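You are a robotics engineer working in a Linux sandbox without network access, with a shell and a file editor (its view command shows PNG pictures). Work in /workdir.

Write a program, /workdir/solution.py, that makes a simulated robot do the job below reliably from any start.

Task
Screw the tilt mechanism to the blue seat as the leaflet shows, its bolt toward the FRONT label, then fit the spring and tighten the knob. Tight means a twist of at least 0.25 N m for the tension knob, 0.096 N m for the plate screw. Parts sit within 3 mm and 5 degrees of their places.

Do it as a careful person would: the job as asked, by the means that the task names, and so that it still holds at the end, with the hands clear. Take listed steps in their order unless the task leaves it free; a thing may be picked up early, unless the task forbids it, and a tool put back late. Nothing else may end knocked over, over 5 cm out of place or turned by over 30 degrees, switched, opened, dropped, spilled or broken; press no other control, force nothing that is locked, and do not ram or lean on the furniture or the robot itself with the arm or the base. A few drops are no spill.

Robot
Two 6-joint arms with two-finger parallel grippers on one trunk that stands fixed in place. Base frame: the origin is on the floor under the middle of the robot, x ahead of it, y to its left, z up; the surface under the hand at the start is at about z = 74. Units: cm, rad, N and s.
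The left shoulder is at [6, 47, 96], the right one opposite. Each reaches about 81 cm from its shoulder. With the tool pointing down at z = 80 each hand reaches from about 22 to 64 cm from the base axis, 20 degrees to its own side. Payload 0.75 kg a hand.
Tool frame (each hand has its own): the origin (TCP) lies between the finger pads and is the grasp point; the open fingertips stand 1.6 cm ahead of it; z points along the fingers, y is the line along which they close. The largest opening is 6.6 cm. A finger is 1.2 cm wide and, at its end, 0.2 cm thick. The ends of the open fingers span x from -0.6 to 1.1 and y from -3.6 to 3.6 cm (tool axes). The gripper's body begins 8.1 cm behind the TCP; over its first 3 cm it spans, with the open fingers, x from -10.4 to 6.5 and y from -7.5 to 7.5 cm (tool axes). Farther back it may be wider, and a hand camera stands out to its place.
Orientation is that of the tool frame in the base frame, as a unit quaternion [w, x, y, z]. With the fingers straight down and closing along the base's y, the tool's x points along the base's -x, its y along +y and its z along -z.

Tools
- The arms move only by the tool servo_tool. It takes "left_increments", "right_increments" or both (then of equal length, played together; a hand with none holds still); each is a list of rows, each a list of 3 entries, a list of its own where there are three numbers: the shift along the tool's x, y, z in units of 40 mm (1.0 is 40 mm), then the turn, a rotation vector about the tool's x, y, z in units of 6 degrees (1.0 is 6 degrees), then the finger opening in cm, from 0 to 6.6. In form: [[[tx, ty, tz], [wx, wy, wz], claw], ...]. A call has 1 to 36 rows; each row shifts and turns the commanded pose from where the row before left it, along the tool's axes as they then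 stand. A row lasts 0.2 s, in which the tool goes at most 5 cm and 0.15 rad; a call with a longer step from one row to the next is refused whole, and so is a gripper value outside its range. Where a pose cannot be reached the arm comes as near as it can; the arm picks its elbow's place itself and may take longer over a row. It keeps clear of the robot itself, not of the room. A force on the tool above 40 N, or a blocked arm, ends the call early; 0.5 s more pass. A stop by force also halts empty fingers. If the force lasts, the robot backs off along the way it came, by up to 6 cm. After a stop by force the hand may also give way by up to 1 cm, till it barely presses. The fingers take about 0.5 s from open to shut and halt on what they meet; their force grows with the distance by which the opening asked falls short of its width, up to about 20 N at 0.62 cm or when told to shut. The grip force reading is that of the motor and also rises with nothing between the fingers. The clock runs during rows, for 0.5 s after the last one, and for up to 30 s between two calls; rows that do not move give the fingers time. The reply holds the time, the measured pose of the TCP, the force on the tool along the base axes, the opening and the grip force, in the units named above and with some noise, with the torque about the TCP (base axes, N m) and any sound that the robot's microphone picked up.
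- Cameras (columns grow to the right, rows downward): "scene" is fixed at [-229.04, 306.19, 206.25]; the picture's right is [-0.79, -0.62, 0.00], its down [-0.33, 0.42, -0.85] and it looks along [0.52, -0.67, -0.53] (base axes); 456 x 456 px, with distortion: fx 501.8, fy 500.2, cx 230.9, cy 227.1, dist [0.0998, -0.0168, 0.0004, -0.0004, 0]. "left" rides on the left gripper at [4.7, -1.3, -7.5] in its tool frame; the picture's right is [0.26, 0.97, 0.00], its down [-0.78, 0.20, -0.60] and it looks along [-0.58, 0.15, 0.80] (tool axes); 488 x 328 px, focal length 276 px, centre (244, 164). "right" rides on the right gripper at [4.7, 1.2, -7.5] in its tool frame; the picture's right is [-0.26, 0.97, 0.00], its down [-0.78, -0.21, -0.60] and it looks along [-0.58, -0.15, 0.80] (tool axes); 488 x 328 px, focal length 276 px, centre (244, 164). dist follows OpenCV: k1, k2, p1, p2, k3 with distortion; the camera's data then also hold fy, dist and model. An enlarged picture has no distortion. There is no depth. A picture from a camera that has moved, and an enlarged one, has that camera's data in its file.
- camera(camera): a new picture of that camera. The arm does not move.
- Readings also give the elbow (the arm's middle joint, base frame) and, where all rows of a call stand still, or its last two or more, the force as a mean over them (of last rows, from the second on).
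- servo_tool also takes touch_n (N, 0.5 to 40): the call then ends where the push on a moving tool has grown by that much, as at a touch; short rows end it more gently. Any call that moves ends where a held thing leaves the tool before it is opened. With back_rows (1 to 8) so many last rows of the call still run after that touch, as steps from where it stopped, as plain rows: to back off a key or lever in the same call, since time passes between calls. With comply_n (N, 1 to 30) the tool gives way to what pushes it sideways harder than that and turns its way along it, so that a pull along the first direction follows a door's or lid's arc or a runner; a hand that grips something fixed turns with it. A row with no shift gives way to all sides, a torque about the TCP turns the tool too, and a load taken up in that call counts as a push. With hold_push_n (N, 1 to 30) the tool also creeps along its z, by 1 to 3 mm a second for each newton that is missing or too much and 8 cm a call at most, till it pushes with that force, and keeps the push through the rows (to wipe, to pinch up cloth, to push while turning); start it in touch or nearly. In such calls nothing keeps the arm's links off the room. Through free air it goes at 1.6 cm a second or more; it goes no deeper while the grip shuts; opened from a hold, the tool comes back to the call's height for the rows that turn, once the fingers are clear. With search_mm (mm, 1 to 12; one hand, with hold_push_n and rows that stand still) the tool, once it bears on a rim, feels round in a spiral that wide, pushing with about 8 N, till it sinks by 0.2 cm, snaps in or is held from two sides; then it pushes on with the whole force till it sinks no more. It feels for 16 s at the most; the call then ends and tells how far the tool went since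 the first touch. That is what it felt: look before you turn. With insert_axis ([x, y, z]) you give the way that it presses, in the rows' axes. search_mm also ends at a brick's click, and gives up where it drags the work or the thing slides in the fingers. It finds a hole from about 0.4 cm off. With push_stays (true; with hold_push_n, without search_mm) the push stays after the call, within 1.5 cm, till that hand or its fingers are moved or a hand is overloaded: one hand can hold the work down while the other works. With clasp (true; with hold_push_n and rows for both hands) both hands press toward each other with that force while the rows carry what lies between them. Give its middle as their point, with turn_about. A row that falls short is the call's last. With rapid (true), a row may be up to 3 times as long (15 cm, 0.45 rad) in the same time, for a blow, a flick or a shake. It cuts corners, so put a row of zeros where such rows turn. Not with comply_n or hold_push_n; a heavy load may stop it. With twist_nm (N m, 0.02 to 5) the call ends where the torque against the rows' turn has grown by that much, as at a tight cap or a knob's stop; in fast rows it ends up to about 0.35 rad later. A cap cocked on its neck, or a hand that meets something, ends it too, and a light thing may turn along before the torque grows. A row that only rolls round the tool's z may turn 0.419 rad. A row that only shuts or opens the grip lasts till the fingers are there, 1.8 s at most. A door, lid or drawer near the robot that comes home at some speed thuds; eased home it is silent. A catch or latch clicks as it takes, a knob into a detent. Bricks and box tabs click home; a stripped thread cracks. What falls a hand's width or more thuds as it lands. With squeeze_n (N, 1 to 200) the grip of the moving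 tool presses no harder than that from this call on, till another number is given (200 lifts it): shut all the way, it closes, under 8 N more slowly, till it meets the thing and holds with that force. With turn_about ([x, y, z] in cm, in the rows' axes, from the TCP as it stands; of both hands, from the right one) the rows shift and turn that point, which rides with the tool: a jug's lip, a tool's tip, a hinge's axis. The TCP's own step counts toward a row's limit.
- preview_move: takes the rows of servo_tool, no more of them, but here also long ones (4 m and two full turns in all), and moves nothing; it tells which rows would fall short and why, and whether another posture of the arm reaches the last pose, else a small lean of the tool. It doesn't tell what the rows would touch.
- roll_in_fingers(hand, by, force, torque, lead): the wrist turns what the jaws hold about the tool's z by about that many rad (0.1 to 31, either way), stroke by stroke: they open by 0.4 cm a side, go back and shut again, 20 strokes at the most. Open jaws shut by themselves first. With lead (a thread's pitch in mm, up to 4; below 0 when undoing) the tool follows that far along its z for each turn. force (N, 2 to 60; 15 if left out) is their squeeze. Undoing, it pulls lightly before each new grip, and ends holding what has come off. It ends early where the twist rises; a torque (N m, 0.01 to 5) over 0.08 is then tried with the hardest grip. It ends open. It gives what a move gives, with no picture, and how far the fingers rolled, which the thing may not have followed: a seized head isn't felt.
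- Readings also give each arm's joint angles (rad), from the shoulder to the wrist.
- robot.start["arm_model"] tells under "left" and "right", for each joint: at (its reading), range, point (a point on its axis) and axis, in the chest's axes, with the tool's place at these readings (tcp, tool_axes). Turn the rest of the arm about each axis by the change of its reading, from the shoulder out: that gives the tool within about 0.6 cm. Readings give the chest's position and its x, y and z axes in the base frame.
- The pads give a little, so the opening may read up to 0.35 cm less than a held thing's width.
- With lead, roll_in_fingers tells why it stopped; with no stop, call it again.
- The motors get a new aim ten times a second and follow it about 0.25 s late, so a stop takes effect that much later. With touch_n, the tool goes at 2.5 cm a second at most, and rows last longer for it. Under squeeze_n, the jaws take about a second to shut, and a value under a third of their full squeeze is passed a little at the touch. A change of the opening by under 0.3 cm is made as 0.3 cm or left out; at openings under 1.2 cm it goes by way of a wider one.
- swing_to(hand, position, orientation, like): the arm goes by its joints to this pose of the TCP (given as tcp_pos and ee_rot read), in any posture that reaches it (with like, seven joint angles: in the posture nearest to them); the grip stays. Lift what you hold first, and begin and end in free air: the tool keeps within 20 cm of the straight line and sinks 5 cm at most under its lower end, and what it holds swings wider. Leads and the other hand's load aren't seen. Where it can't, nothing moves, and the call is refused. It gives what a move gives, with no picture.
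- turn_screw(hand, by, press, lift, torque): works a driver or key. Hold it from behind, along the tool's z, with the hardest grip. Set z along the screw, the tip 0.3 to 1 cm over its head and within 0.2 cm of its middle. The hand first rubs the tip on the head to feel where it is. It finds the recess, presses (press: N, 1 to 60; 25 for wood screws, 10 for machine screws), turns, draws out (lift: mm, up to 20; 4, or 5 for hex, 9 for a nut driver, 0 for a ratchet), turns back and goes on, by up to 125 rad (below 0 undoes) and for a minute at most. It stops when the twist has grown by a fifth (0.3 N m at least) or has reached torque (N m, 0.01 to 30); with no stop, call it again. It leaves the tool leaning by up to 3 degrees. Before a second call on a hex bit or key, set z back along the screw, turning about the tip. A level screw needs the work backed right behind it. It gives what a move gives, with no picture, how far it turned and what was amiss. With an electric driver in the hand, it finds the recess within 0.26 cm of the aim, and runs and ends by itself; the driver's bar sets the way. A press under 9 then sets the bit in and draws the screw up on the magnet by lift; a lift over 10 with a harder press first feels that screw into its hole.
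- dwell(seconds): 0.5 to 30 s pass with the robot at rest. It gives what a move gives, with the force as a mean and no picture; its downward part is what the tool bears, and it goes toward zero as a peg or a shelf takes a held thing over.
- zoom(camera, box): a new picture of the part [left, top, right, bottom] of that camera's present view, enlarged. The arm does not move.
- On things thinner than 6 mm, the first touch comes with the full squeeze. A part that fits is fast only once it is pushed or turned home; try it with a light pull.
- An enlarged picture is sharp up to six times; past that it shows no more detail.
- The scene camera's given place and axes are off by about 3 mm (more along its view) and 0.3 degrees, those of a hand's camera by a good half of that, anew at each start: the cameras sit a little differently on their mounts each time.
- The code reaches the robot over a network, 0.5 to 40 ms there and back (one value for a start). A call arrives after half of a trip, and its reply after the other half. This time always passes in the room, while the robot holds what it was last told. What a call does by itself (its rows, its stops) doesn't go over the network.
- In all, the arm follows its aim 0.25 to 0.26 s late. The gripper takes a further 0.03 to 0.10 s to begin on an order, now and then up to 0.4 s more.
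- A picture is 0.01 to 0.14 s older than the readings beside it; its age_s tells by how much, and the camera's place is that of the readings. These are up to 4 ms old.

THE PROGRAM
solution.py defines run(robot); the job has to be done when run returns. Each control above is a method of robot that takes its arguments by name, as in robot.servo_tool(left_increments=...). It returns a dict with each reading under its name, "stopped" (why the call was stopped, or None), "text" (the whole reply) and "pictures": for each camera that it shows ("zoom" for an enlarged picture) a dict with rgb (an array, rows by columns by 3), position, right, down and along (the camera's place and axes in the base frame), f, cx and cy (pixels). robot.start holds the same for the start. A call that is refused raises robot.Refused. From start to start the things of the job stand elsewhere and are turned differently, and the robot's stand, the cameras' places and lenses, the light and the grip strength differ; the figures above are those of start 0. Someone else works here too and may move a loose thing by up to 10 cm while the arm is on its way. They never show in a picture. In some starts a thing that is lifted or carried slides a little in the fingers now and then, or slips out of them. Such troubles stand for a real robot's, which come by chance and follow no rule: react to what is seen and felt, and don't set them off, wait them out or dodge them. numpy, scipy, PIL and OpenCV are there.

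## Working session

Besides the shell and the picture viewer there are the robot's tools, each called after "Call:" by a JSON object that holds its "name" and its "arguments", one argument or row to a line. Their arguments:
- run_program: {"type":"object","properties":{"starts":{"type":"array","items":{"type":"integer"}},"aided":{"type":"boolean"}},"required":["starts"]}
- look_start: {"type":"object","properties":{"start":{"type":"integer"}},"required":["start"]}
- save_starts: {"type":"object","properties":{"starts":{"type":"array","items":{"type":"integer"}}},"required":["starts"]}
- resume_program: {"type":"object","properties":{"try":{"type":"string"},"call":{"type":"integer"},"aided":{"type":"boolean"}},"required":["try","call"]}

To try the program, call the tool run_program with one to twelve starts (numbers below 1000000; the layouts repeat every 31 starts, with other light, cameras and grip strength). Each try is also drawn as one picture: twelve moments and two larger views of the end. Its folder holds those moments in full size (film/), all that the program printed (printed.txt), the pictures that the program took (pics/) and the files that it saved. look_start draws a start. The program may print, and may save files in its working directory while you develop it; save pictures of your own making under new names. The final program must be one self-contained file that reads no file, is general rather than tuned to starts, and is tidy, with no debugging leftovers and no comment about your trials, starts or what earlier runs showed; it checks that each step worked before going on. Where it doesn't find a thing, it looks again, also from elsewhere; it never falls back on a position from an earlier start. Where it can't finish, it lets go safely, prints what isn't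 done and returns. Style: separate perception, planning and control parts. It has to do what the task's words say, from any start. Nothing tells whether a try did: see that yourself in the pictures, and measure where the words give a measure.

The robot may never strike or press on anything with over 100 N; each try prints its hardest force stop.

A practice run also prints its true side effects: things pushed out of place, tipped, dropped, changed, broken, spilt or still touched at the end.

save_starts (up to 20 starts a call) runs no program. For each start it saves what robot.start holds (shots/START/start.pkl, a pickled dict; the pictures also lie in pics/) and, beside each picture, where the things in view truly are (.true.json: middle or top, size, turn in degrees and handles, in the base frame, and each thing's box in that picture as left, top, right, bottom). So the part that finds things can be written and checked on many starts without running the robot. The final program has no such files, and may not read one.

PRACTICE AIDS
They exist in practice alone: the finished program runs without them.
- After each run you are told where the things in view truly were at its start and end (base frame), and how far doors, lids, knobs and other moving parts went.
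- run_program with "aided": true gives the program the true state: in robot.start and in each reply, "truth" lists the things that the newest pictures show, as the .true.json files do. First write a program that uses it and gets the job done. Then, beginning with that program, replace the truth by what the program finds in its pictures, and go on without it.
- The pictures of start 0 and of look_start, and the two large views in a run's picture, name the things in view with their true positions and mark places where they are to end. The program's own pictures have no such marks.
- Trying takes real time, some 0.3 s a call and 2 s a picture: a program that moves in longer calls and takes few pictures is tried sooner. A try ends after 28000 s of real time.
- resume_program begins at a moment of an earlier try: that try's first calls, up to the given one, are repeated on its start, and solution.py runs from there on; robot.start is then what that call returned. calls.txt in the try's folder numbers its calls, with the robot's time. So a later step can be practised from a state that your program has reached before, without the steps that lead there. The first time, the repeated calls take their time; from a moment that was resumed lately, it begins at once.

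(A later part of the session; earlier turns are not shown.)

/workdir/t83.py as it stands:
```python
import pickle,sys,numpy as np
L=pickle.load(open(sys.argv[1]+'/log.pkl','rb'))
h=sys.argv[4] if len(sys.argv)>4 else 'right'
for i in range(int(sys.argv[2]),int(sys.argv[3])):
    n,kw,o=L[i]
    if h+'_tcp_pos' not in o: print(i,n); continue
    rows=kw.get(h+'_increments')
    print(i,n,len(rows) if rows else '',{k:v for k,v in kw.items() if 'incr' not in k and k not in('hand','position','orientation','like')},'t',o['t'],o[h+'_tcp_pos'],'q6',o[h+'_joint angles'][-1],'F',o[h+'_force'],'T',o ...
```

```bash
cd /workdir; grep -n -B25 -A12 'TROUBLE' runs/111_start163/o.txt | sed 's/  */ /g' | cut -c1-220 | head -70; python t83.py runs/111_start163 232 258 right
```

```text
20-#167 shove F 3.1 step 0.11 went 0.000 moved -0.04 [0.02 0.01 0.15]
21-#168 shove F 3.3 step 0.11 went 0.014 moved -0.03 [0.02 0.01 0.15]
22-#169 shove F 3.5 step 0.10 went 0.003 moved -0.02 [0.02 0.02 0.14]
23-#170 shove F 3.8 step 0.10 went 0.000 moved -0.02 [0.02 0.02 0.14]
24-#171 shove F 4.0 step 0.10 went -0.005 moved -0.03 [0.02 0.02 0.15]
25-#172 shove F 4.2 step 0.10 went 0.007 moved -0.02 [0.01 0.01 0.15]
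26-#173 shove F 4.3 step 0.10 went 0.026 moved 0.00 [0.04 0.04 0.15]
27-#174 shove F 4.5 step 0.08 went -0.000 moved 0.00 [0.04 0.03 0.16]
28-#175 shove F 4.7 step 0.08 went 0.000 moved 0.00 [0.04 0.03 0.16]
29-#176 shove F 4.8 step 0.08 went 0.012 moved 0.02 [0.04 0.04 0.16]
30-#177 shove F 5.0 step 0.07 went -0.000 moved 0.02 [0.05 0.04 0.17]
31-#178 shove F 5.1 step 0.07 went 0.019 moved 0.03 [0.05 0.05 0.18]
32-#179 shove F 5.2 step 0.07 went 0.015 moved 0.05 [0.05 0.05 0.19]
33-#180 shove F 5.2 step 0.07 went 0.074 moved 0.12 [0.06 0.06 0.2 ]
34-#182 pushed right [ 0. 0. -1.] [-0.673 0.74 0. ] 0.12 of 0.12 [-0.069 0.076 0. 0. 0. -0.006]
35-#203 measure [ 0.04 -0.059 0. ] (array([ 0.018, -0.048, 0. ]), 0.0003)
36-#203 MISS 0.05506776000882044
37-#204 checkpoint mech call 204 t 241.9 cpu 25
38-#229 checkpoint right call 229 t 273.7 cpu 30
39-#229 [99. 0.2 0.1 0.4] [ 0.1 99. 0.4 0.1] 2 [1]
40-#232 sight 2 [0. 0. 0.] [0.045 0. 0. ]
41-#236 head 0.98 [0. 0.02 0. ]
42-#236 bring right 2 [-0.186 -0.414 -0.891] [ 0.357 0.28 -0.891]
43-#245 gap 0.96 [-0.08 -0.144 -0.072] (27, 180) [-0.186 -0.414 -0.891]
44-#249 travel True [array([ 28., -38., 82.]), array([ 28., -38., 94.]), array([34., 9., 94.]), array([34., 9., 86.])]
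45:#254 TROUBLE [ 40.587 -23.011 95.269]
46-#254 [99. 0.2 0.1 0.4] [ 0.1 99. 0.4 0.1] 2 [1]
47-#278 likely 0.5 [ 37.207 -22.871 74. ]
48-#291 fallen ['0/74.0:0.33', '79/74.0:0.39', '180/74.0:0.33']
49-#291 examine screw [ 37.207 -22.871 74. ] 0.39 (array([ 37.294, -22.39 , 74.657]), array([0.287, 0.939, 0.191]))
50-#291 likely 0.5 [ 37.687 -24.791 74. ]
51-#306 fallen ['0/74.0:0.27', '79/74.0:0.28', '180/74.0:0.23']
52-#306 examine screw [ 37.687 -24.791 74. ] 0.29 (array([ 37.439, -22.332, 74.657]), array([0.352, 0.916, 0.191]))
53-#306 likely 0.48 [ 39.127 -24.631 74. ]
54-#322 fallen ['0/74.0:0.27', '79/74.0:0.25', '180/74.0:0.23']
55-#322 examine screw [ 39.127 -24.631 74. ] 0.27 (array([ 39.356, -23.831, 76. ]), array([0., 0., 1.]))
56-#322 likely 0.44 [ 39.367 -23.351 74. ]
57-#337 fallen ['0/74.0:0.23', '79/74.0:0.20', '180/74.0:0.14']
232 zoom
233 swing_to  {} t 282.5 [35.72, -15.66, 90.36] q6 -2.534 F [2.5, 2.8, -1.1] T [0.1, -0.01, 0.03] gap 6.6 0.1  []
234 swing_to  {} t 283.6 [33.39, -33.98, 89.26] q6 -2.162 F [1.8, 1.7, -2.3] T [0.09, 0.0, 0.02] gap 6.6 0.3  []
235 dwell  {'seconds': 0.5} t 284.6 [33.35, -34.08, 89.26] q6 -2.162 F [3.1, 2.4, -1.1] T [0.08, 0.02, 0.03] gap 6.6 0.2  []
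236 zoom
237 servo_tool 3 {} t 286.9 [33.29, -34.2, 89.29] q6 -2.168 F [0.5, 1.2, -0.2] T [0.09, -0.05, 0.06] gap 2.4 0.1  []
238 swing_to  {} t 288.2 [31.08, -36.65, 85.22] q6 -1.272 F [-0.6, -1.0, 0.8] T [0.01, -0.07, 0.04] gap 2.4 0.1  []
239 swing_to  {} t 289.6 [28.18, -38.59, 81.9] q6 -0.379 F [-2.0, -1.2, 0.9] T [-0.01, -0.04, 0.01] gap 2.4 0.1  []
240 swing_to  {} t 290.4 [28.41, -37.95, 80.81] q6 -0.361 F [-1.5, -2.0, 1.4] T [-0.05, 0.05, 0.0] gap 2.4 0.0  []
241 swing_to  {} t 291.2 [28.3, -38.5, 79.25] q6 -0.346 F [0.3, 1.2, 1.5] T [-0.04, 0.07, -0.02] gap 2.4 0.1  []
242 swing_to  {} t 292.0 [28.28, -38.11, 80.16] q6 -0.353 F [-0.7, -0.4, -2.3] T [0.09, -0.09, 0.02] gap 2.4 0.1  []
243 swing_to  {} t 292.8 [28.18, -38.59, 79.18] q6 -0.34 F [0.0, 0.9, 1.3] T [-0.03, 0.09, -0.01] gap 2.4 0.1  []
244 swing_to  {} t 293.6 [28.09, -38.68, 78.35] q6 -0.335 F [0.5, -0.2, 1.5] T [-0.04, 0.06, -0.06] gap 2.4 0.1  []
245 servo_tool 3 {} t 295.1 [28.12, -38.72, 78.33] q6 -0.332 F [0.9, -0.1, 1.2] T [-0.07, 0.1, -0.05] gap 0.96 32.9  []
246 swing_to  {} t 295.9 [27.99, -38.8, 78.61] q6 -0.339 F [1.0, 0.2, -1.6] T [0.04, -0.06, 0.04] gap 0.96 33.1  []
247 swing_to  {} t 296.6 [27.93, -38.82, 79.15] q6 -0.346 F [-0.5, 0.4, -3.0] T [0.06, -0.09, 0.02] gap 0.96 33.1  []
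248 swing_to  {} t 297.4 [28.02, -38.79, 79.79] q6 -0.346 F [0.2, -0.4, -2.8] T [0.06, -0.09, -0.01] gap 0.96 32.8  []
249 swing_to  {} t 298.2 [27.9, -38.9, 81.87] q6 -0.372 F [0.7, 0.0, -1.6] T [0.08, -0.1, 0.03] gap 0.96 33.3  []
250 servo_tool 13 {} t 301.9 [27.78, -38.96, 93.79] q6 -0.496 F [1.0, 0.0, -3.7] T [0.06, -0.07, 0.05] gap 0.96 33.1  []
251 servo_tool 36 {} t 306.6 [40.45, -23.46, 95.45] q6 -1.278 F [0.6, 1.6, 0.8] T [-0.08, 0.1, -0.05] gap 0.0 25.2 stopped in row 19 (right hand): the held thing left the tool; the commanded pose is now the measured one ['heard: thud, thud, thud']
252 servo_tool 3 {} t 307.8 [40.41, -23.51, 95.46] q6 -1.278 F [-1.4, -0.8, 0.5] T [0.06, -0.09, 0.0] gap 0.0 25.5  []
253 swing_to  {} t 308.6 [40.39, -23.47, 96.35] q6 -1.295 F [1.1, 1.1, -2.1] T [0.06, -0.09, 0.02] gap 0.0 25.4  []
254 swing_to  {} t 309.4 [40.36, -23.49, 99.33] q6 -1.337 F [0.9, 0.4, -1.5] T [0.03, -0.08, 0.01] gap 0.0 25.4  []
255 servo_tool 3 {} t 310.9 [40.35, -23.5, 99.46] q6 -1.337 F [0.9, -0.4, -2.4] T [0.04, -0.02, 0.03] gap 6.6 0.1  []
256 swing_to  {} t 312.6 [34.11, -29.26, 93.7] q6 -0.339 F [2.8, 2.4, -0.8] T [-0.09, 0.02, -0.04] gap 6.6 0.0  []
257 dwell  {'seconds': 0.5} t 313.6 [34.09, -29.28, 93.69] q6 -0.339 F [2.3, 2.2, -0.7] T [-0.07, 0.02, -0.01] gap 6.6 0.0  []
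```

View /workdir/runs/111_start163/film.png

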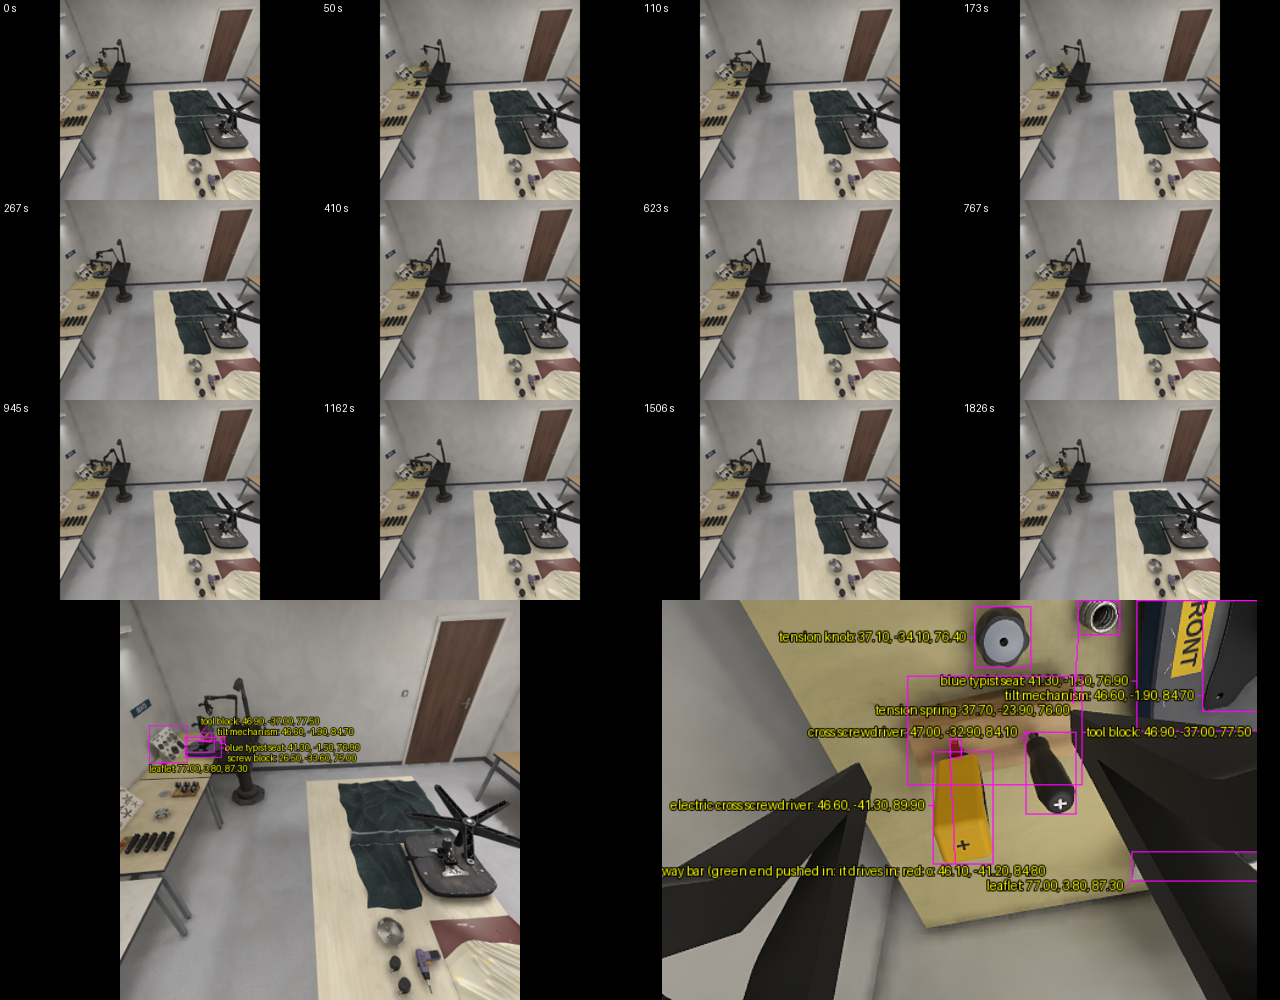

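```bash
cd /workdir; cat src/40_planning.py
```

```text
# ======================================================================================
# Planning
# ======================================================================================

class Box:
    """An obstacle: the span from low to high in some frame, with its upright edges rounded by a radius."""

    def __init__(self, low, high, frame=Pose(), corner=0.0):
        self.centre = frame(np.add(low, high) / 2)
        self.R = frame.R
        self.half = np.subtract(high, low) / 2
        self.corner = corner

    def raised(self, height):
        """The same box with its top higher."""
        return Box(-self.half, self.half + height * UP, Pose(self.centre, self.R), self.corner)

    def distance(self, points):
        d = np.abs((points - self.centre) @ self.R) - self.half
        if self.corner:
            aside = np.linalg.norm(np.maximum(d[..., :2] + self.corner, 0), axis=-1) - self.corner
            d = np.stack([aside, d[..., 2]], -1)
        return np.linalg.norm(np.maximum(d, 0), axis=-1) + np.minimum(d.max(-1), 0)

    def blocks(self, eye, points):
        """Which lines of sight from the eye to the points pass through the box."""
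        a = (eye - self.centre) @ self.R
        d = (np.atleast_2d(points) - eye) @ self.R + 1e-9
        t0, t1 = (-self.half - a) / d, (self.half - a) / d
        return np.maximum(np.minimum(t0, t1).max(-1), 0) < np.minimum(np.maximum(t0, t1).min(-1), 0.97)


class Body:
    """Spheres (x, y, z, radius) that cover an arm, its gripper and what that holds."""

    FINGERTIP = [(0.0, 0.1, 1.0, 0.7), (0.1, 0.3, -0.5, 1.1)]
    FINGER = [(0.2, 0.7, -2.5, 1.7), (-1.3, 1.2, -5.0, 1.7), (1.9, 1.2, -5.0, 1.7)]
    PALM = ([(x, y, -8.4, 1.8) for x in (-1.1, 1.1) for y in (-6.3, -3.2, 0.0, 3.2, 6.3)]
            + [(-1.2, 0, -11.5, 3.7), (-6.0, 0, -12.0, 2.9), (-9.3, 0, -11.4, 3.2), (-1.0, 0, -15.5, 3.5)])
    ALONG = np.linspace(0.0, 1.0, 8)[:, None]

    def __init__(self, arm):
        self.arm = arm
        self.opening = 6.6
        self.load = np.zeros((0, 4))
        self.weight = 0.0
        self.strength = 1025.0   # N cm: the most that the shoulder lifts

    def moment(self, postures):
        """For each posture, the load on the shoulder (N cm)."""
        elbow, wrist, R = self.arm.links(postures)
        elbow, wrist = elbow - self.arm.shoulder, wrist - self.arm.shoulder
        out = wrist * [1, 1, 0] / np.linalg.norm(wrist[:, :2], axis=1, keepdims=True)
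        elbow, wrist, tool = ((v * out).sum(1) for v in (elbow, wrist, R[:, :, 2]))
        return 8.2 * elbow + 10.1 * wrist + 66 * tool + 1.12 * self.weight * (wrist + self.arm.hand * tool)

    def overloaded(self, postures):
        """For each posture, whether the shoulder can only hold or sink there."""
        return self.moment(postures) > self.strength

    def weaken(self, q):
        """Notes that the shoulder did not rise in a posture."""
        self.strength = float(np.clip(self.moment(q)[0] - 10, 970, self.strength))

    def hand_spheres(self, tips, load):
        fingers = [(x, side * (y + self.opening / 2), z, r) for side in (-1, 1)
                   for x, y, z, r in self.FINGER + (self.FINGERTIP if tips else [])]
        camera = [(3.3, 1.2 * self.arm.side, -8.6, 1.0), (5.3, 1.2 * self.arm.side, -8.0, 1.4)]
        return np.vstack([fingers, self.PALM, camera] + ([self.load] if tips and load else []))

    def spheres(self, postures, tips=True, load=True):
        """Centres (posture, sphere, xyz) and radii: eight on the forearm, eight on the upper arm, then the hand."""
        elbow, wrist, R = self.arm.links(postures)
        hand = self.hand_spheres(tips, load)
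        centres = np.concatenate([
            wrist[:, None] + self.ALONG * (elbow - wrist)[:, None],
            elbow[:, None] + 0.7 * self.ALONG * (self.arm.shoulder - elbow)[:, None],
            wrist[:, None] + (hand[:, :3] + [0, 0, self.arm.hand]) @ R.transpose(0, 2, 1)], axis=1)
        return centres, np.r_[[3.4] * 8, [4.5] * 8, hand[:, 3]]


Grip = namedtuple("Grip", "cost pose before opening style")


class Planner:
    """Finds postures and paths for one arm among the obstacles and the other arm."""

    MARGIN = 2.0
    LEVER = np.array([50.0, 55.0, 45.0, 16.0, 24.0, 13.0])
    STYLES = [(lean, 0) for lean in (0, 15, 27, 38, 43, 48, 52, 56)] + [(lean, 180) for lean in (15, 27, 34, 41, 48)]
    AZIMUTHS = (0, 10, -10, 25, -25, 45, -45, 70, -70, 100, -100, 135, -135, 180)
    TRUNK = Box([-30, -60, 0], [12, 60, 99]), Box([-30, -40, 0], [15.2, 40, 95]), Box([-30, -18, 0], [12, 18, 190])

    def __init__(self, body, obstacles):
        """obstacles maps names to lists of boxes."""
        self.body = body
        self.arm = body.arm
        self.obstacles = obstacles
        self.other = None
        self.shunned = np.zeros((0, 6))
        self.random = np.random.default_rng(0)

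    def boxes(self, ignore):
        return [box for name, boxes in self.obstacles.items() if name not in ignore for box in boxes]

    def clearance(self, postures, ignore=(), tips=True):
        """For each posture, the least distance to anything that it should not touch."""
        centres, radii = self.body.spheres(postures, tips)
        hand, sizes = centres[:, 16:], radii[16:]
        gaps = [box.distance(centres) - radii for box in self.boxes(ignore)]
        gaps += [box.distance(hand) - sizes for box in self.TRUNK]
        gaps.append(self.gaps(hand, sizes, centres[:, 3:16], radii[3:16]) + 1.5)
        if "other arm" not in ignore:
            gaps.append(self.gaps(centres, radii, *self.other.body.spheres(self.other.q)) - 0.5)
        return np.min([gap.min(1) for gap in gaps], axis=0)

    @staticmethod
    def gaps(a, ra, b, rb):
        square = (a * a).sum(-1)[..., None] + (b * b).sum(-1)[:, None] - 2 * a @ b.transpose(0, 2, 1)
        return (np.sqrt(np.maximum(square, 0)) - rb).min(-1) - ra

    def strain(self, q):
        """How awkward a posture is: stretched, near a joint's end, with the wrist nearly straight, or shunned."""
        room = np.minimum(q - Arm.LOW, Arm.HIGH - q)
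        return (np.sum(np.maximum(0.3 - room, 0)) * 6 + max(0.35 - abs(q[4]), 0) * 8
                + max(0.65 - q[2], 0) * 5 + max(q[2] - 2.3, 0) * 2 + np.sum(self.distance(self.shunned, q) < 12))

    def shun(self, q):
        """Notes a posture in which something went wrong, so that later plans prefer others."""
        self.shunned = np.vstack([self.shunned, q])

    def distance(self, a, b):
        return np.linalg.norm((a - b) * self.LEVER, axis=-1)

    def line(self, start, goal, step=2.0):
        """Postures along a straight line from a posture to a pose; None if a part is out of reach."""
        begin = self.arm.tool(start)
        count = max(1, math.ceil(max(norm(goal.p - begin.p), 20 * norm(log_rot(goal.R @ begin.R.T))) / step))
        path = [start]
        for i in range(1, count + 1):
            q = self.arm.solve(begin.toward(goal, i / count), path[-1], 0.02)
            if q is None or np.abs(q - path[-1]).max() > 0.7:
                return None
            path.append(q)
        return path

    def vantages(self, target, distance, slant, count, ignore=(), margin=3.0):
        """Random free postures whose camera looks at a target from a range of distances and of slants."""
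        found = []
        for _ in range(60 * count):
            turns = self.random.uniform([-math.pi, slant[0], -math.pi], [math.pi, slant[1], math.pi])
            R = leaning(*turns)
            sight = R @ unit(np.r_[self.random.normal(size=2) * [0.1, 0.15] + [0, -0.1], 1.0])
            camera = Pose(target - sight * self.random.uniform(*distance), R)
            found += [q for q in self.arm.postures(camera @ self.arm.mount.inverse(), 0.1) if abs(q[4]) > 0.15]
            if len(found) >= 3 * count:
                break
        found = np.array(found).reshape(-1, 6)
        return list(found[self.clearance(found, ignore) > margin]) if len(found) else []

    def in_sight(self, q, points, ignore=(), border=12):
        """Which points the camera would show at a posture, with nothing in the way."""
        view = View(self.arm, q, self.body.opening, spheres=self.other.cover())
        seen, eye = view.shows(points, border, 0.5), view.pose.p
        for box in self.boxes(ignore):
            seen &= ~box.blocks(eye, points)
        return seen

    def in_order(self, start, postures):
        """The postures, each time going on to the nearest."""
        left, ordered = list(postures), [start]
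        while left:
            ordered.append(left.pop(int(self.distance(np.array(left), ordered[-1]).argmin())))
        return ordered[1:]

    def leg(self, a, b, steady):
        """Close-set postures from a to b: a straight joint move, or one that keeps the hand's tilt."""
        count = 2 + int(self.distance(a, b) / 2.0)
        return self.arm.between(a, b, count + 1) if steady else np.linspace(a, b, count)

    def route(self, start, goal, steady=False, ignore=(), rounds=500):
        """The corners of a free path between two postures, or None."""
        ends = np.array([start, goal])
        at_ends = self.clearance(ends, ignore)
        bearable = max(self.body.strength, self.body.moment(ends).max() + 20)

        def free(a, b, sense=1):
            """How far one gets from a toward b (with sense -1: in coming from there); None if nowhere."""
            steps = self.leg(a, b, steady)
            if steps is None:
                return None
            near_ends = (at_ends - 0.3 + 0.12 * self.distance(steps[:, None], ends)).min(1)
            good = self.clearance(steps, ignore) >= np.minimum(self.MARGIN, near_ends)
            lifting = sense * np.diff(steps[:, 1]) < -0.001
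            good[1:] &= self.body.moment(steps[1:]) < np.where(lifting, self.body.strength, bearable)
            return b if good.all() else steps[good.argmin() - 2] if good.argmin() > 3 else None

        if steady and start[4] * goal[4] < 0:
            return None
        path = self._arch(start, goal, free) or self._grow(start, goal, free, steady, rounds)
        return path and self._shorten(path, free, steady)

    def _arch(self, start, goal, free):
        """The direct path, or the lowest that goes up, across and down; None if these are blocked."""
        if free(start, goal) is goal:
            return [start, goal]
        ends = [self.arm.tool(q) for q in (start, goal)]
        for top in max(end.p[2] for end in ends) + np.array([0.1, 1.5, 3, 5, 8, 12]):
            corners = [self.arm.solve(end.shifted((top - end.p[2]) * UP), q) for end, q in zip(ends, (start, goal))]
            path = [start, *corners, goal]
            if all(q is not None for q in corners) and all(free(a, b) is b for a, b in zip(path, path[1:])):
                return path
        return None

    def _sample(self, anchor, steady):
        """A random posture round another one, likelier above it and nearer to the robot."""
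        if not steady and self.body.overloaded(anchor)[0] and self.random.random() < 0.7:
            change = self.random.normal([0, 0, 0.08, 0, 0, 0], [0.1, 0, 0.2, 0.7, 0.7, 0.7])
            return np.clip(anchor + change, Arm.LOW + 0.05, Arm.HIGH - 0.05)
        pose = self.arm.tool(anchor)
        while True:
            wide = self.random.random()
            turn = rot_z(self.random.normal() * 1.5 * wide)
            if not steady:
                turn = turn @ exp_rot(self.random.normal(size=3) * 0.6 * wide)
            shift = (self.random.normal(size=3) * [16, 22, 9] + [-4, 0, 10]) * wide + 2 * UP
            found = [q for q in self.arm.postures(Pose(pose.p + shift, turn @ pose.R))
                     if not steady or q[4] * anchor[4] > 0]
            if found:
                return found[self.random.integers(len(found))]

    def _grow(self, start, goal, free, steady, rounds):
        """Grows a tree from each end until they meet."""
        trees = [[(start, None)], [(goal, None)]]

        def reach(tree, target):
            index = int(self.distance(np.array([q for q, _ in tree]), target).argmin())
            reached = free(tree[index][0], target, 1 if tree is trees[0] else -1)
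            if reached is not None:
                tree.append((reached, index))
            return reached

        for turn in range(rounds):
            one, other = trees[turn % 2], trees[1 - turn % 2]
            anchors = trees[self.random.integers(2)]
            reached = reach(one, self._sample(anchors[int(len(anchors) * self.random.random() ** 2)][0], steady))
            if reached is not None and reach(other, reached) is reached:
                halves = []
                for tree in trees:
                    halves.append([tree[-1]])
                    while halves[-1][-1][1] is not None:
                        halves[-1].append(tree[halves[-1][-1][1]])
                return [q for q, _ in halves[0][::-1] + halves[1][1:]]
        return None

    def _shorten(self, path, free, steady):
        def without_detours(path):
            kept = [0]
            while kept[-1] < len(path) - 1:
                kept.append(next(j for j in range(len(path) - 1, kept[-1], -1)
                                 if j == kept[-1] + 1 or free(path[kept[-1]], path[j]) is path[j]))
            return [path[i] for i in kept]

        path = without_detours(path)
        for _ in range(14 * (len(path) - 2)):
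            i = self.random.integers(1, len(path) - 1)
            side = self.leg(path[i], path[i + self.random.choice([-1, 1])], steady)
            across = self.leg(path[i - 1], path[i + 1], steady)
            if across is not None:
                side = self.leg(path[i], across[self.random.integers(len(across))], steady)
            moved = None if side is None else side[len(side) // 3]
            if moved is not None and free(path[i - 1], moved) is moved and free(moved, path[i + 1]) is path[i + 1]:
                path[i] = moved
        return without_detours(path)

    def grips(self, kind, place, back, head_on=False, styles=STYLES, ignore=()):
        """The ways to grip a round thing at a place, each leaned from its axis and rolled in one of the styles."""
        azimuths = self.arm.bearing(place.p) - place.yaw + np.radians(self.AZIMUTHS) if place.R[2, 2] > 0.99 else [0.0]
        poses = [(style, kind.grasp(place, place.R @ leaning(azimuth, *np.radians(style))))
                 for style, azimuth in itertools.product(styles, azimuths)]
        return [grip._replace(style=style) for style, pose in poses
                for grip in self.reaches(kind, place, pose, kind.OPENING, back, head_on, ignore)]

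    def reaches(self, kind, place, pose, opening, back, head_on, ignore=()):
        """The grips that bring the open fingers to a pose round a thing, or as low as the ground under it lets them.

        The hand comes from back cm above, or, head on, from that far back along its fingers.
        """
        ignore = (*ignore, kind.NAME, "other arm")
        ground = min(place([0, 0, z])[2] - radius * norm(place.R[2, :2]) for z, radius in kind.PROFILE)
        tips = np.array([(x, side * (opening / 2 + 0.2), 1.6) for x in (-0.6, 0.6) for side in (-1, 1)])
        pose = pose.shifted(max(0.0, ground + 0.04 - pose(tips)[:, 2].min()) * UP)
        buried = place.R[2, 2] < 0.99 and any(box.distance(pose(tips)).min() < -0.3 for box in self.boxes(ignore))
        if buried or pose.R[2, 2] > -0.5:
            return []
        kept, self.body.opening = self.body.opening, opening
        stands = self.stands(pose, pose.R[:, 2] if head_on else -UP, back, ignore)
        self.body.opening = kept
        lean = math.acos(min(1.0, -pose.R[2, 2]))
        return [Grip(strain + (lean / deg(45)) ** 2 + 0.1 * np.abs(q[3:]).sum(), pose, before, opening, None)
                for strain, q, before in stands]

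    def cost(self, take, put):
        """How awkward it is to carry a thing from one grip to another."""
        flipped = take.before[4] * put.before[4] < 0
        return take.cost + put.cost + self.distance(take.before, put.before) / 150 + 2 * flipped

    def pair(self, takes, puts):
        """Of grips for taking and for putting, the best two of one style; None if there are no such."""
        return min(((take, put) for take in takes for put in puts if take.style == put.style),
                   key=lambda pair: self.cost(*pair), default=None)

    def stroke(self, point, ignore=()):
        """Postures 5 degrees apart for the longest clockwise turn of the tool about the vertical through a point."""
        best, bearing = (0.0, []), self.arm.bearing(point)
        for lean in (0, 20, 30, 40, 48, 55, 62):
            run = []
            for azimuth in range(160, -161, -5):
                pose = Pose(point, leaning(bearing + deg(azimuth), deg(lean)))
                found = [q for q in self.arm.postures(pose, 0.08) if q[4] > 0.15 and q[2] > 0.5
                         and self.clearance([q], ignore)[0] > 1.2 and self.line(q, pose.shifted(5.5 * UP))]
                run = run + found if run and found and np.abs(found[0] - run[-1]).max() < 0.5 else found
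                best = max(best, (len(run) * (1 - lean / 250), run), key=lambda option: option[0])
        return best[1]

    def stands(self, pose, way, back, ignore=(), margin=0.5):
        """How the hand can come up to a pose along a way: (strain, posture, posture back cm before) for each."""
        found = []
        for q in self.arm.postures(pose, 0.04):
            path = self.line(q, pose.shifted(-back * np.asarray(way))) if q[2] > 0.42 and abs(q[4]) > 0.12 else None
            if path is not None and path[-1][2] > 0.3 and self.clearance(path, ignore, tips=False).min() > margin:
                found.append((max(self.strain(path[0]), self.strain(path[-1])), q, path[-1]))
        return sorted(found, key=lambda stand: stand[0])
```

```bash
cd /workdir; cat src/64_driver.py
```

```text
class DriverStep:
    """Drives the screws home with the electric driver, and puts that back."""

    LOW, APART = 14.3, 4.2   # how high the driver is gripped, and how far apart two hands grip it
    REACH = 72.0             # how far from its shoulder a hand drives screws
    EMPTY = 2.0              # a bit that sinks so far has met no screw

    def __init__(self, bench):
        self.bench = bench
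        self.salvage = Salvage(bench)
        self.hand = None
        self.grip = self.home = None
        self.driven = [False] * 4
        self.reversed = False

    def stands(self):
        """Whether the driver is seen in either hole of the tool block; its place is noted then."""
        bench = self.bench
        block = bench.places[ToolBlock]
        ends = [block, block @ Pose(R=rot_z(math.pi))]
        tops = np.array([end(ToolBlock.HOLE + Driver.LENGTH * UP) for end in ends])
        bench.obstacles[Driver.NAME] = [Box(*ToolBlock.TOOLS, block)]
        views = [bench.right.picture()
                 for _ in bench.watch(bench.right, tops, (14, 24), (0, deg(50)), 2, 3, [Driver.NAME])]
        for end in ends if views else ():
            pose = locate(views, Driver, end(ToolBlock.HOLE), 2.0)
            dbg('driver', pose and (pose.p - end(ToolBlock.HOLE), wrap(pose.yaw - end.yaw, math.pi / 2)))
            if pose is not None:
                bench.note(ToolBlock, end)
                bench.note(Driver, Pose(pose.p, rot_z(end.yaw + wrap(pose.yaw - end.yaw, math.pi / 2))))
                bench.lost = None
                return True
        return False

    def plan_take(self):
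        """The grip, the driver's pose that it turns it to, and the posture before it."""
        hand, place, options = self.bench.right, self.bench.places[Driver], []
        for face, twist in itertools.product(range(4), (0, 7, -7, 14, -14)):
            grip, turned = Driver.grip(self.LOW, face), place @ Pose(R=rot_z(deg(twist)))
            goal = turned @ grip
            for strain, q, before in hand.planner.stands(goal, goal.R[:, 2], 6.0, [Driver.NAME]):
                lift = hand.planner.line(q, goal.shifted(8.5 * UP))
                if lift is not None:
                    options.append((max(strain, hand.planner.strain(lift[-1])) + abs(twist) / 14, grip, turned, before))
        if not options:
            raise Failure("no grip reaches the electric screwdriver")
        return min(options, key=lambda option: option[0])[1:]

    def grasp(self, hand, place, grip, before):
        """Grips the driver where it stands or is held out; tells if the fingers have it."""
        goal = place @ grip
        way = goal.R[:, 2]
        hand.grip(Hand.OPEN)
        hand.travel(before)
        hand.slide(goal.shifted(-1.2 * way))
        hand.approach(goal, way=way, within=0.08, tries=3)
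        held = abs(hand.grip(0.0) - Driver.WIDTH) < 0.2
        dbg('gap', hand.gap, hand.q, hand.pose.p - goal.p)
        if not held:
            hand.planner.shun(hand.q)
            hand.withdraw()
        return held

    def note_hold(self, hand, pose):
        self.hand, self.grip = hand, pose.inverse() @ hand.pose
        hand.hold(Driver.SPHERES, pose, Driver.WEIGHT, pivots=True)

    @property
    def pose(self):
        return self.hand.pose @ self.grip.inverse()

    def look(self):
        """Sees how the driver now sits in the hand; gives the enlarged picture of its bit."""
        hand = self.hand
        pose = find_held_driver(hand.picture(), self.pose)
        if pose is None and abs(hand.gap - Driver.WIDTH) > 0.5:
            raise Dropped("the electric screwdriver is no longer in the hand")
        pose = pose or self.pose
        view = hand.picture(pose.p, 4.5)
        pose = find_bit(view, pose)
        dbg('look', (self.pose.inverse() @ pose).p, np.degrees(log_rot((self.pose.inverse() @ pose).R)))
        self.note_hold(hand, pose)
        return view

    def take_standing(self):
        bench, hand = self.bench, self.bench.right
        grip, place, before = self.plan_take()
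        bench.make_room(hand, before)
        if self.grasp(hand, place, grip, before):
            self.home = self.home or bench.places[ToolBlock].inverse() @ bench.places[Driver]
            del bench.obstacles[Driver.NAME]
            self.note_hold(hand, place)
            for height in np.linspace(0.5, 9.0, 8):
                hand.move(hand.posture((place @ self.grip).shifted(height * UP), swivel=True))
            dbg('lifted', self.pose.p - place.p, self.pose.R[:, 2], hand.q, hand.body.overloaded(hand.q))

    def plan_retrieval(self, place):
        """For the lying driver: a hand, its pose, the posture before that and the grip once it has shut; or None."""
        options, heights = [], (17.2,) if self.reversed else (self.LOW, 16.0, 18.5)
        for hand, face, height, roll in itertools.product(
                (self.bench.right, self.bench.left), range(4), heights, (0, 15, -15, 30, -30)):
            grip = Driver.grip(height, face)
            pose, cost = place @ Pose(R=rot_z(deg(roll))) @ grip, abs(roll) / 15 + (height - self.LOW) / 4
            options += [(cost + take.cost, hand, take.pose, take.before, grip)
                        for take in hand.planner.reaches(Driver, place, pose, Hand.OPEN, 6.0, True)]
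        return min(options, key=lambda option: option[0])[1:] if options else None

    def take_fallen(self):
        """Picks the fallen driver up; if it lies badly for that, it is only laid out anew."""
        bench = self.bench
        place = self.salvage.find(Driver, bench.lost)
        bench.lost, place = place(middle_of(Driver)), orient_driver(self.salvage.views, place)
        if place is None:
            return
        self.reversed |= bool(place.R[2, 1] > 0.7)   # it has landed on the bar's red end
        plan = self.plan_retrieval(place)
        if plan is None:
            bench.lost = self.salvage.lay_out(Driver, place, self.plan_retrieval)
            return
        hand, pose, before, grip = plan
        dbg('retrieve', hand.name, place(16.6 * UP), place.R[:, 2], place.R[:, 1], pose.R[:, 2], grip.p)
        bench.make_room(hand, before)
        if self.grasp(hand, Pose(), pose, before):
            del bench.obstacles[Driver.NAME]
            bench.lost = None
            self.note_hold(hand, hand.pose @ grip.inverse())
            hand.rise(0.5, 1.5, 3.0, 6.0)
            self.look()

    def take(self):
        """Takes the driver from its hole, or from wherever it has fallen."""
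        bench = self.bench
        for _ in range(5):
            block = bench.places[ToolBlock].p
            if (bench.lost is None or norm((bench.lost - block)[:2]) < 10) and self.stands():
                self.take_standing()
            elif bench.lost is None:
                bench.find(bench.right, ToolBlock, [block], 12)
            else:
                self.take_fallen()
            if self.hand is not None:
                return
        raise Failure("the electric screwdriver could not be gripped")

    def stand(self, hand, grip, point, yaws=None):
        """The best way to hold the driver upright on a point: (strain, its pose, the posture over it), or None."""
        if yaws is None:
            heading = hand.arm.bearing(point) - math.atan2(grip.R[1, 2], grip.R[0, 2])
            yaws = [heading + side * deg(turn) for turn in (8, 16, 26, 40, 60, 85) for side in (-1, 1)]
        options = []
        for place in (Pose(point, rot_z(yaw)) for yaw in yaws):
            for strain, _, over in hand.planner.stands(place @ grip, -UP, 3.0, ["other arm"]):
                options.append((strain + hand.planner.distance(over, hand.q) / 150, strain, place, over))
        return min(options, key=lambda option: option[0])[1:] if options else None

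    def hover(self, place, height):
        """Brings the tip true to a height over a place."""
        hand, goal = self.hand, (place @ self.grip).shifted(height * UP)
        if hand.pose.p[2] > goal.p[2] + 1:
            hand.step(goal.shifted(0.3 * UP))
        hand.approach(goal, hand.pivot, tries=5)

    def press(self, place):
        """Sets the bit on a head and follows it down. Gives how far it sank, and whether the clutch clicked."""
        hand, link = self.hand, self.bench.link
        clicks, depths = link.clicks, []
        hand.advance((place @ self.grip).shifted(-0.15 * UP))
        while link.clicks == clicks and (len(depths) < 7 or depths[-1] - depths[-5] > 0.06) and len(depths) < 40:
            depths.append(place.p[2] - self.pose.p[2])
            if depths[-1] > self.EMPTY:
                break
            hand.advance((place @ self.grip).shifted(-(depths[-1] + 0.05) * UP), hand.pivot, min(2 * len(depths), 7))
            hand.rest()
            dbg('    press', self.pose.p - place.p, link.clicks - clicks)
        sunk = place.p[2] - self.pose.p[2]
        self.draw_out()
        return sunk, link.clicks > clicks

    def draw_out(self):
        """Lifts the bit from the head, after turning back within its play so that it does not bind."""
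        hand, seated = self.hand, self.pose
        for twist in (3, 6, 0, 9):
            hand.relax()
            hand.move(hand.posture(seated @ Pose(R=rot_z(deg(twist))) @ self.grip))
            hand.rise(0.3, 0.7)
            dbg('    out', twist, self.pose.p - seated.p, self.pose.yaw - seated.yaw)
            if self.pose.p[2] > seated.p[2] + 0.4:
                return hand.rise(1.0, 3.2)
        raise Failure("the bit sticks in a screw")

    def drive(self, k):
        """Drives a screw home, feeling round about if the bit does not take it; tells if it did."""
        bench, hand = self.bench, self.hand
        plan = self.stand(hand, self.grip, bench.heads[k])
        dbg('drive', hand.name, k, plan and (plan[0], plan[2], hand.body.overloaded(plan[2])))
        if plan is None:
            raise Failure("a screw is out of the driver's reach")
        bench.make_room(hand, plan[2])
        hand.travel(plan[2])
        for radius, angle in [(0.0, 0), (0.0, 0)] + [(0.13, a) for a in range(0, 360, 72)]:
            head = find_head(self.look(), Screw.ON_PLATE, bench.heads[k], 0.5, 0.45)
            head = bench.heads[k] if head is None else head
            place = Pose(head + radius * rot_z(deg(angle))[:, 0], rot_z(self.pose.yaw))
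            self.hover(place, 0.35)
            dbg('hover', self.pose.p - place.p)
            sunk, clicked = self.press(place)
            if sunk > self.EMPTY or (clicked and sunk > 0.3):
                return sunk < self.EMPTY
        return False

    def plan_meeting(self, meeting):
        """The postures in which one hand holds the driver out, and the other is about to come to a pose on it."""
        holder, seat, options = self.hand, self.bench.seat.p, []
        heading = holder.arm.side * math.pi / 2 - math.atan2(self.grip.R[1, 2], self.grip.R[0, 2])
        for back, turn in itertools.product((11, 15, 19), (0, -15, 15)):
            place = Pose([seat[0] - back, 0.0, Seat.TOP + 7], rot_z(heading + deg(turn)))
            for holds, comes in itertools.product(*(
                    hand.planner.stands(pose, pose.R[:, 2], 7.0, ["other arm"], 2.0)
                    for hand, pose in ((holder, place @ self.grip), (self.bench.other(holder), place @ meeting)))):
                cost = holder.planner.distance(holds[1], holder.q) / 150 + abs(place.p[0] - 33) / 20
                options.append((cost + holds[0] + comes[0], holds[1], comes[2]))
        if not options:
            raise Failure("no place is found where both hands reach the driver")
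        return min(options, key=lambda option: option[0])[1:]

    def hold_out(self, meeting):
        """Holds the driver out to the free hand; gives that hand's posture before it comes to a pose on the driver."""
        out, before = self.plan_meeting(meeting)
        self.bench.park(self.bench.other(self.hand))
        self.hand.travel(out)
        self.look()
        dbg('held out', self.pose.p, self.pose.R[:, 2], out, before, meeting.p)
        return before

    @property
    def far_face(self):
        """The number of the driver's face that points away from the hand."""
        return (round(math.atan2(self.grip.R[1, 2], self.grip.R[0, 2]) / (math.pi / 2)) + 2) % 4

    def hand_over(self):
        giver, taker = self.hand, self.bench.other(self.hand)
        for _ in range(3):
            self.look()
            grip = Driver.grip(self.grip.p[2] + (self.APART if self.grip.p[2] < 16.3 else -self.APART), self.far_face)
            before = self.hold_out(grip)
            if self.grasp(taker, self.pose, grip, before):
                self.note_hold(taker, self.pose)
                taker.relax()
                giver.withdraw()
                return self.bench.park(giver)
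        raise Failure("the driver could not be handed over")

    def set_way(self):
        """Pushes the green end of the way bar in with the free hand's shut fingers."""
        if self.far_face != 3:
            self.hand_over()
        pusher, tip = self.bench.other(self.hand), np.array([0.0, 0.0, 1.6])
        meeting = Pose(Driver.BAR[0] + [0, 2.0, 0], Driver.grip(0.0, 3).R) @ Pose(-tip)
        before = self.hold_out(meeting)
        goal, way = self.pose @ meeting, -self.pose.R[:, 1]
        pusher.grip(0.0)
        pusher.travel(before)
        pusher.slide(goal.shifted(-1.0 * way))
        pusher.approach(goal, tip, way, tries=4)
        pusher.shove(tip, way, 1.1, 3.0)
        pusher.withdraw()
        self.bench.park(pusher)
        self.reversed = False

    def put_back(self):
        """Stands the driver in its hole again, and looks whether it has stayed there."""
        bench = self.bench
        if self.hand is not bench.right:
            self.hand_over()
        hand = self.hand
        for _ in range(6):
            home = bench.places[ToolBlock] @ self.home
            mouth = np.r_[home.p[:2], ToolBlock.TOP]
            plan = self.stand(hand, self.grip, mouth + 1.0 * UP, home.yaw + np.radians([0, 7, -7, 14, -14]))
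            if plan is None:
                raise Failure("the driver's hole is out of reach")
            bench.make_room(hand, plan[2])
            hand.travel(plan[2])
            self.look()
            mouth = find_mouth(hand.picture(mouth, 5.0), mouth, 1.5)
            if mouth is None:
                bench.find(bench.left, ToolBlock, [bench.places[ToolBlock].p], 12)
                continue
            place = Pose(mouth, rot_z(self.pose.yaw))
            self.hover(place, 0.5)
            self.look()
            goal = place @ self.grip
            if norm((self.pose.p - mouth)[:2]) < 0.2 and hand.advance(goal.shifted(-0.9 * UP), hand.pivot) < 0.4:
                hand.slide(goal.shifted((home.p[2] - mouth[2]) * UP), 0.8)
                dbg('back', self.pose.p - home.p, self.pose.yaw - home.yaw)
                self.hand, bench.lost = None, home.p
                hand.withdraw()
                return self.stands()
            hand.rise(0.5, 1.5, 3.0)
        raise Failure("the electric screwdriver could not be put back")

    def drive_all(self):
        """Drives the screws, first those of the hand that has the driver. Gives one that did not go home, else None."""
        for hand in (self.hand, self.bench.other(self.hand)):
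            for k in self.share(hand, [k for k in range(4) if not self.driven[k]]):
                if self.hand is not hand:
                    self.hand_over()
                self.driven[k] = self.drive(k)
                if not self.driven[k]:
                    return k
        return None

    def stands_proud(self, k):
        """Whether a screw's head is seen to stand above the plate."""
        spot = np.r_[self.bench.heads[k][:2], Screw.SEATED]
        hand = self.bench.nearer(spot)
        self.bench.park(self.bench.other(hand))
        views = [hand.picture(spot, 3.5) for _ in self.bench.watch(
            hand, spot + grid([-1, 1], [-1, 1], 0.3), (15, 28), (deg(12), deg(40)), 3, 3)]
        level = find_head_level(views, spot) if len(views) > 1 else None
        return level is not None and level > Screw.SEATED + 0.35

    def run(self):
        bench, self.hand, loose = self.bench, None, None
        for _ in range(5):
            try:
                self.take()
                if self.reversed:
                    self.set_way()
                loose = self.drive_all()
                if self.put_back():
                    break
            except Dropped:
                bench.after_drop()
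                self.hand = None
                dbg('TROUBLE', bench.lost)
            except Failure:
                if self.hand is not None:
                    self.put_back()
                raise
        else:
            raise Failure("the electric screwdriver does not stay in the hand or in its hole")
        if loose is not None:
            bench.lost, bench.heads[loose] = bench.heads[loose], None
            raise Failure("a screw could not be driven home")
        for k in (*self.share(bench.right, range(4)), *self.share(bench.left, range(4))):
            self.driven[k] = not self.stands_proud(k)
        if not all(self.driven):
            raise Failure("a screw stands proud of the plate")

    def share(self, hand, screws):
        """Of some screws, those for a hand: all if the right one reaches them, else those nearer to its shoulder."""
        bench = self.bench
        far = {arm: [norm((head - arm.arm.shoulder)[:2]) for head in bench.heads] for arm in (bench.left, bench.right)}
        by_right = [max(far[bench.right]) < self.REACH or a < b for a, b in zip(far[bench.right], far[bench.left])]
        return sorted((k for k in screws if by_right[k] == (hand is bench.right)), key=far[hand].__getitem__)
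```

```bash
cd /workdir; grep -v '^    \|^  File\|^$' runs/111_start187/o.txt | sed 's/  */ /g' | cut -c1-220 | sed -n '/checkpoint screws/,$p' | head -70; grep -A22 'STEPFAIL' runs/111_start187/o.txt | grep -v '^    ' | cut -c1-170 | head -80
```

```text
#823 checkpoint screws call 823 t 887.2 cpu 65
#829 driver None
#829 driver (array([-0.155, -0.048, -0. ]), -0.004126647750283929)
#840 gap 4.25 [ 0.241 0.595 1.883 -2.789 0.737 -0.147] [ 0. -0.002 0.09 ]
#848 lifted [-0.083 0.05 8.883] [0.005 0.001 1. ] [ 0.24 0.384 1.861 -2.669 0.513 -0.293] [False]
#848 drive right 3 (np.float64(0.0), array([ 0.774, 0.505, 1.625, -2.535, 0.419, -0.434]), array([False]))
#848 travel True [array([ 64., -35., 98.]), array([ 64., -35., 110.]), array([ 58., -11., 110.]), array([54., -4., 98.])]
#853 body 0.75
#854 bit 0.75 [-0.036 0.133 -0.002]
#854 look [-0.023 0.327 -0.048] [0.688 0.471 0.021]
#854 head 0.84 [-0.14 0. 0. ]
#859 hover [0.037 0.002 0.317]
#862 press [-0.013 0.019 -0.053] 0
#864 press [-0.067 -0.025 -0.197] 0
#866 press [-0.14 -0.034 -0.33 ] 0
#868 press [-0.081 -0.024 -0.49 ] 0
#870 press [-0.086 -0.045 -0.652] 0
#872 press [-0.093 -0.029 -0.791] 0
#874 press [-0.135 -0.043 -0.862] 1
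#878 out 3 [ 0.076 -0.191 0.73 ] 0.04412165039007465
#880 drive right 0 (np.float64(0.31400264044960735), array([ 0.671, 0.939, 0.802, -1.262, 0.422, -1.713]), array([ True]))
#880 travel True [array([53., -3., 99.]), array([ 59., -3., 100.]), array([ 64., -3., 100.]), array([68., -4., 99.])]
#885 body 0.79
#886 bit 0.66 [-0.182 -0.159 0.009]
#886 look [-0.005 0.303 -0.045] [ 2.359 -0.674 0.184]
#886 head 0.78 [-0.02 0.04 0. ]
#893 hover [0.007 0.015 0.438]
#896 press [-0.122 0.058 -0.21 ] 0
#898 press [-0.001 0.079 -0.288] 0
#900 press [-0.025 0.058 -0.454] 0
#902 press [-0.088 0.036 -0.659] 0
#904 press [-0.117 0.041 -0.913] 0
#906 press [-0.086 0.02 -0.903] 1
#910 out 3 [-0.016 0.239 0.899] 0.04144523605206296
#914 body 0.81
#915 bit 0.56 [-0.257 -0.073 -0.001]
#915 look [-0.145 0.011 0.008] [-0.302 0.163 -0.049]
#915 travel False [array([69., -3., 99.]), array([ 64., -11., 96.]), array([ 57., -19., 102.]), array([ 60., -22., 110.]), array([ 64., -35., 99.])]
#936 body 0.79
#937 bit 0.70 [-0.204 -0.117 0.001]
#937 look [ 0.047 -0.076 -0.023] [-0.14 0.01 -0.003]
#938 mouth 0.51 [0.18 0.09 0. ]
#958 travel True [array([ 64., -35., 99.]), array([ 64., -35., 100.])]
#961 body 0.82
#962 bit 0.64 [-0.029 -0.017 -0. ]
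#962 look [0.169 0.096 0.114] [ 0.002 0.013 -0.004]
#963 mouth 0.49 [0.36 0.21 0. ]
#979 travel True [array([ 64., -35., 98.]), array([ 64., -35., 99.])]
#982 body 0.80
#983 bit 0.64 [-0.031 0.013 0.001]
#983 look [-0.007 0.028 -0.061] [-0.004 0.006 -0.002]
#984 mouth 0.42 [0.27 0.12 0. ]
#997 travel True [array([ 64., -35., 98.]), array([ 64., -35., 99.])]
#1000 body 0.81
#1001 bit 0.66 [-0.032 0.028 0. ]
#1001 look [-0.001 0.013 -0.023] [ 0.008 -0.012 0.003]
#1002 mouth 0.48 [0.21 0.12 0. ]
#1013 travel True [array([ 64., -35., 99.]), array([ 64., -35., 99.])]
#1016 body 0.83
#1017 bit 0.64 [-0.032 0.028 0. ]
#1017 look [-0.009 0.001 -0.035] [-0.007 0.03 -0.009]
#1018 mouth 0.45 [0.21 0.12 0. ]
#1033 STEPFAIL Traceback (most recent call last):
<run_path>.NoPath: no free path for the right hand
During handling of the above exception, another exception occurred:
Traceback (most recent call last):
<run_path>.Bumped: left hand: stopped (left hand): the force on the tool passed its limit at 40 N (the readings are from after the stop); the commanded pose is now the measured one
#1053 FOLLOW [ 0.267 -0.168 0. ] 0.016445897521817354
#1053 [99. 1.2 0.2 1.5] [ 3.2 99. 99. 0.4] 3 [1, 2]
#1060 driver None
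#1033 STEPFAIL Traceback (most recent call last):
  File "solution.py", line 2941, in run
  File "solution.py", line 2918, in drive_all
  File "solution.py", line 2856, in hand_over
  File "solution.py", line 2841, in hold_out
  File "solution.py", line 3289, in travel
  File "solution.py", line 1648, in travel
  File "solution.py", line 1626, in route
<run_path>.NoPath: no free path for the right hand

During handling of the above exception, another exception occurred:

--
#1199 STEPFAIL Traceback (most recent call last):
  File "solution.py", line 3272, in upto
  File "solution.py", line 2938, in run
  File "solution.py", line 2751, in take
  File "solution.py", line 2722, in take_fallen
  File "solution.py", line 2112, in find
<run_path>.Failure: the electric screwdriver that fell was not found

#1202 STEPFAIL Traceback (most recent call last):
  File "solution.py", line 3272, in upto
  File "solution.py", line 3264, in <lambda>
  File "solution.py", line 2591, in run
  File "solution.py", line 2563, in resettle
  File "solution.py", line 1995, in follow_work
  File "solution.py", line 1937, in find
<run_path>.Failure: the tilt mechanism was not found

#1206 real 1230 s, 1207 calls
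```

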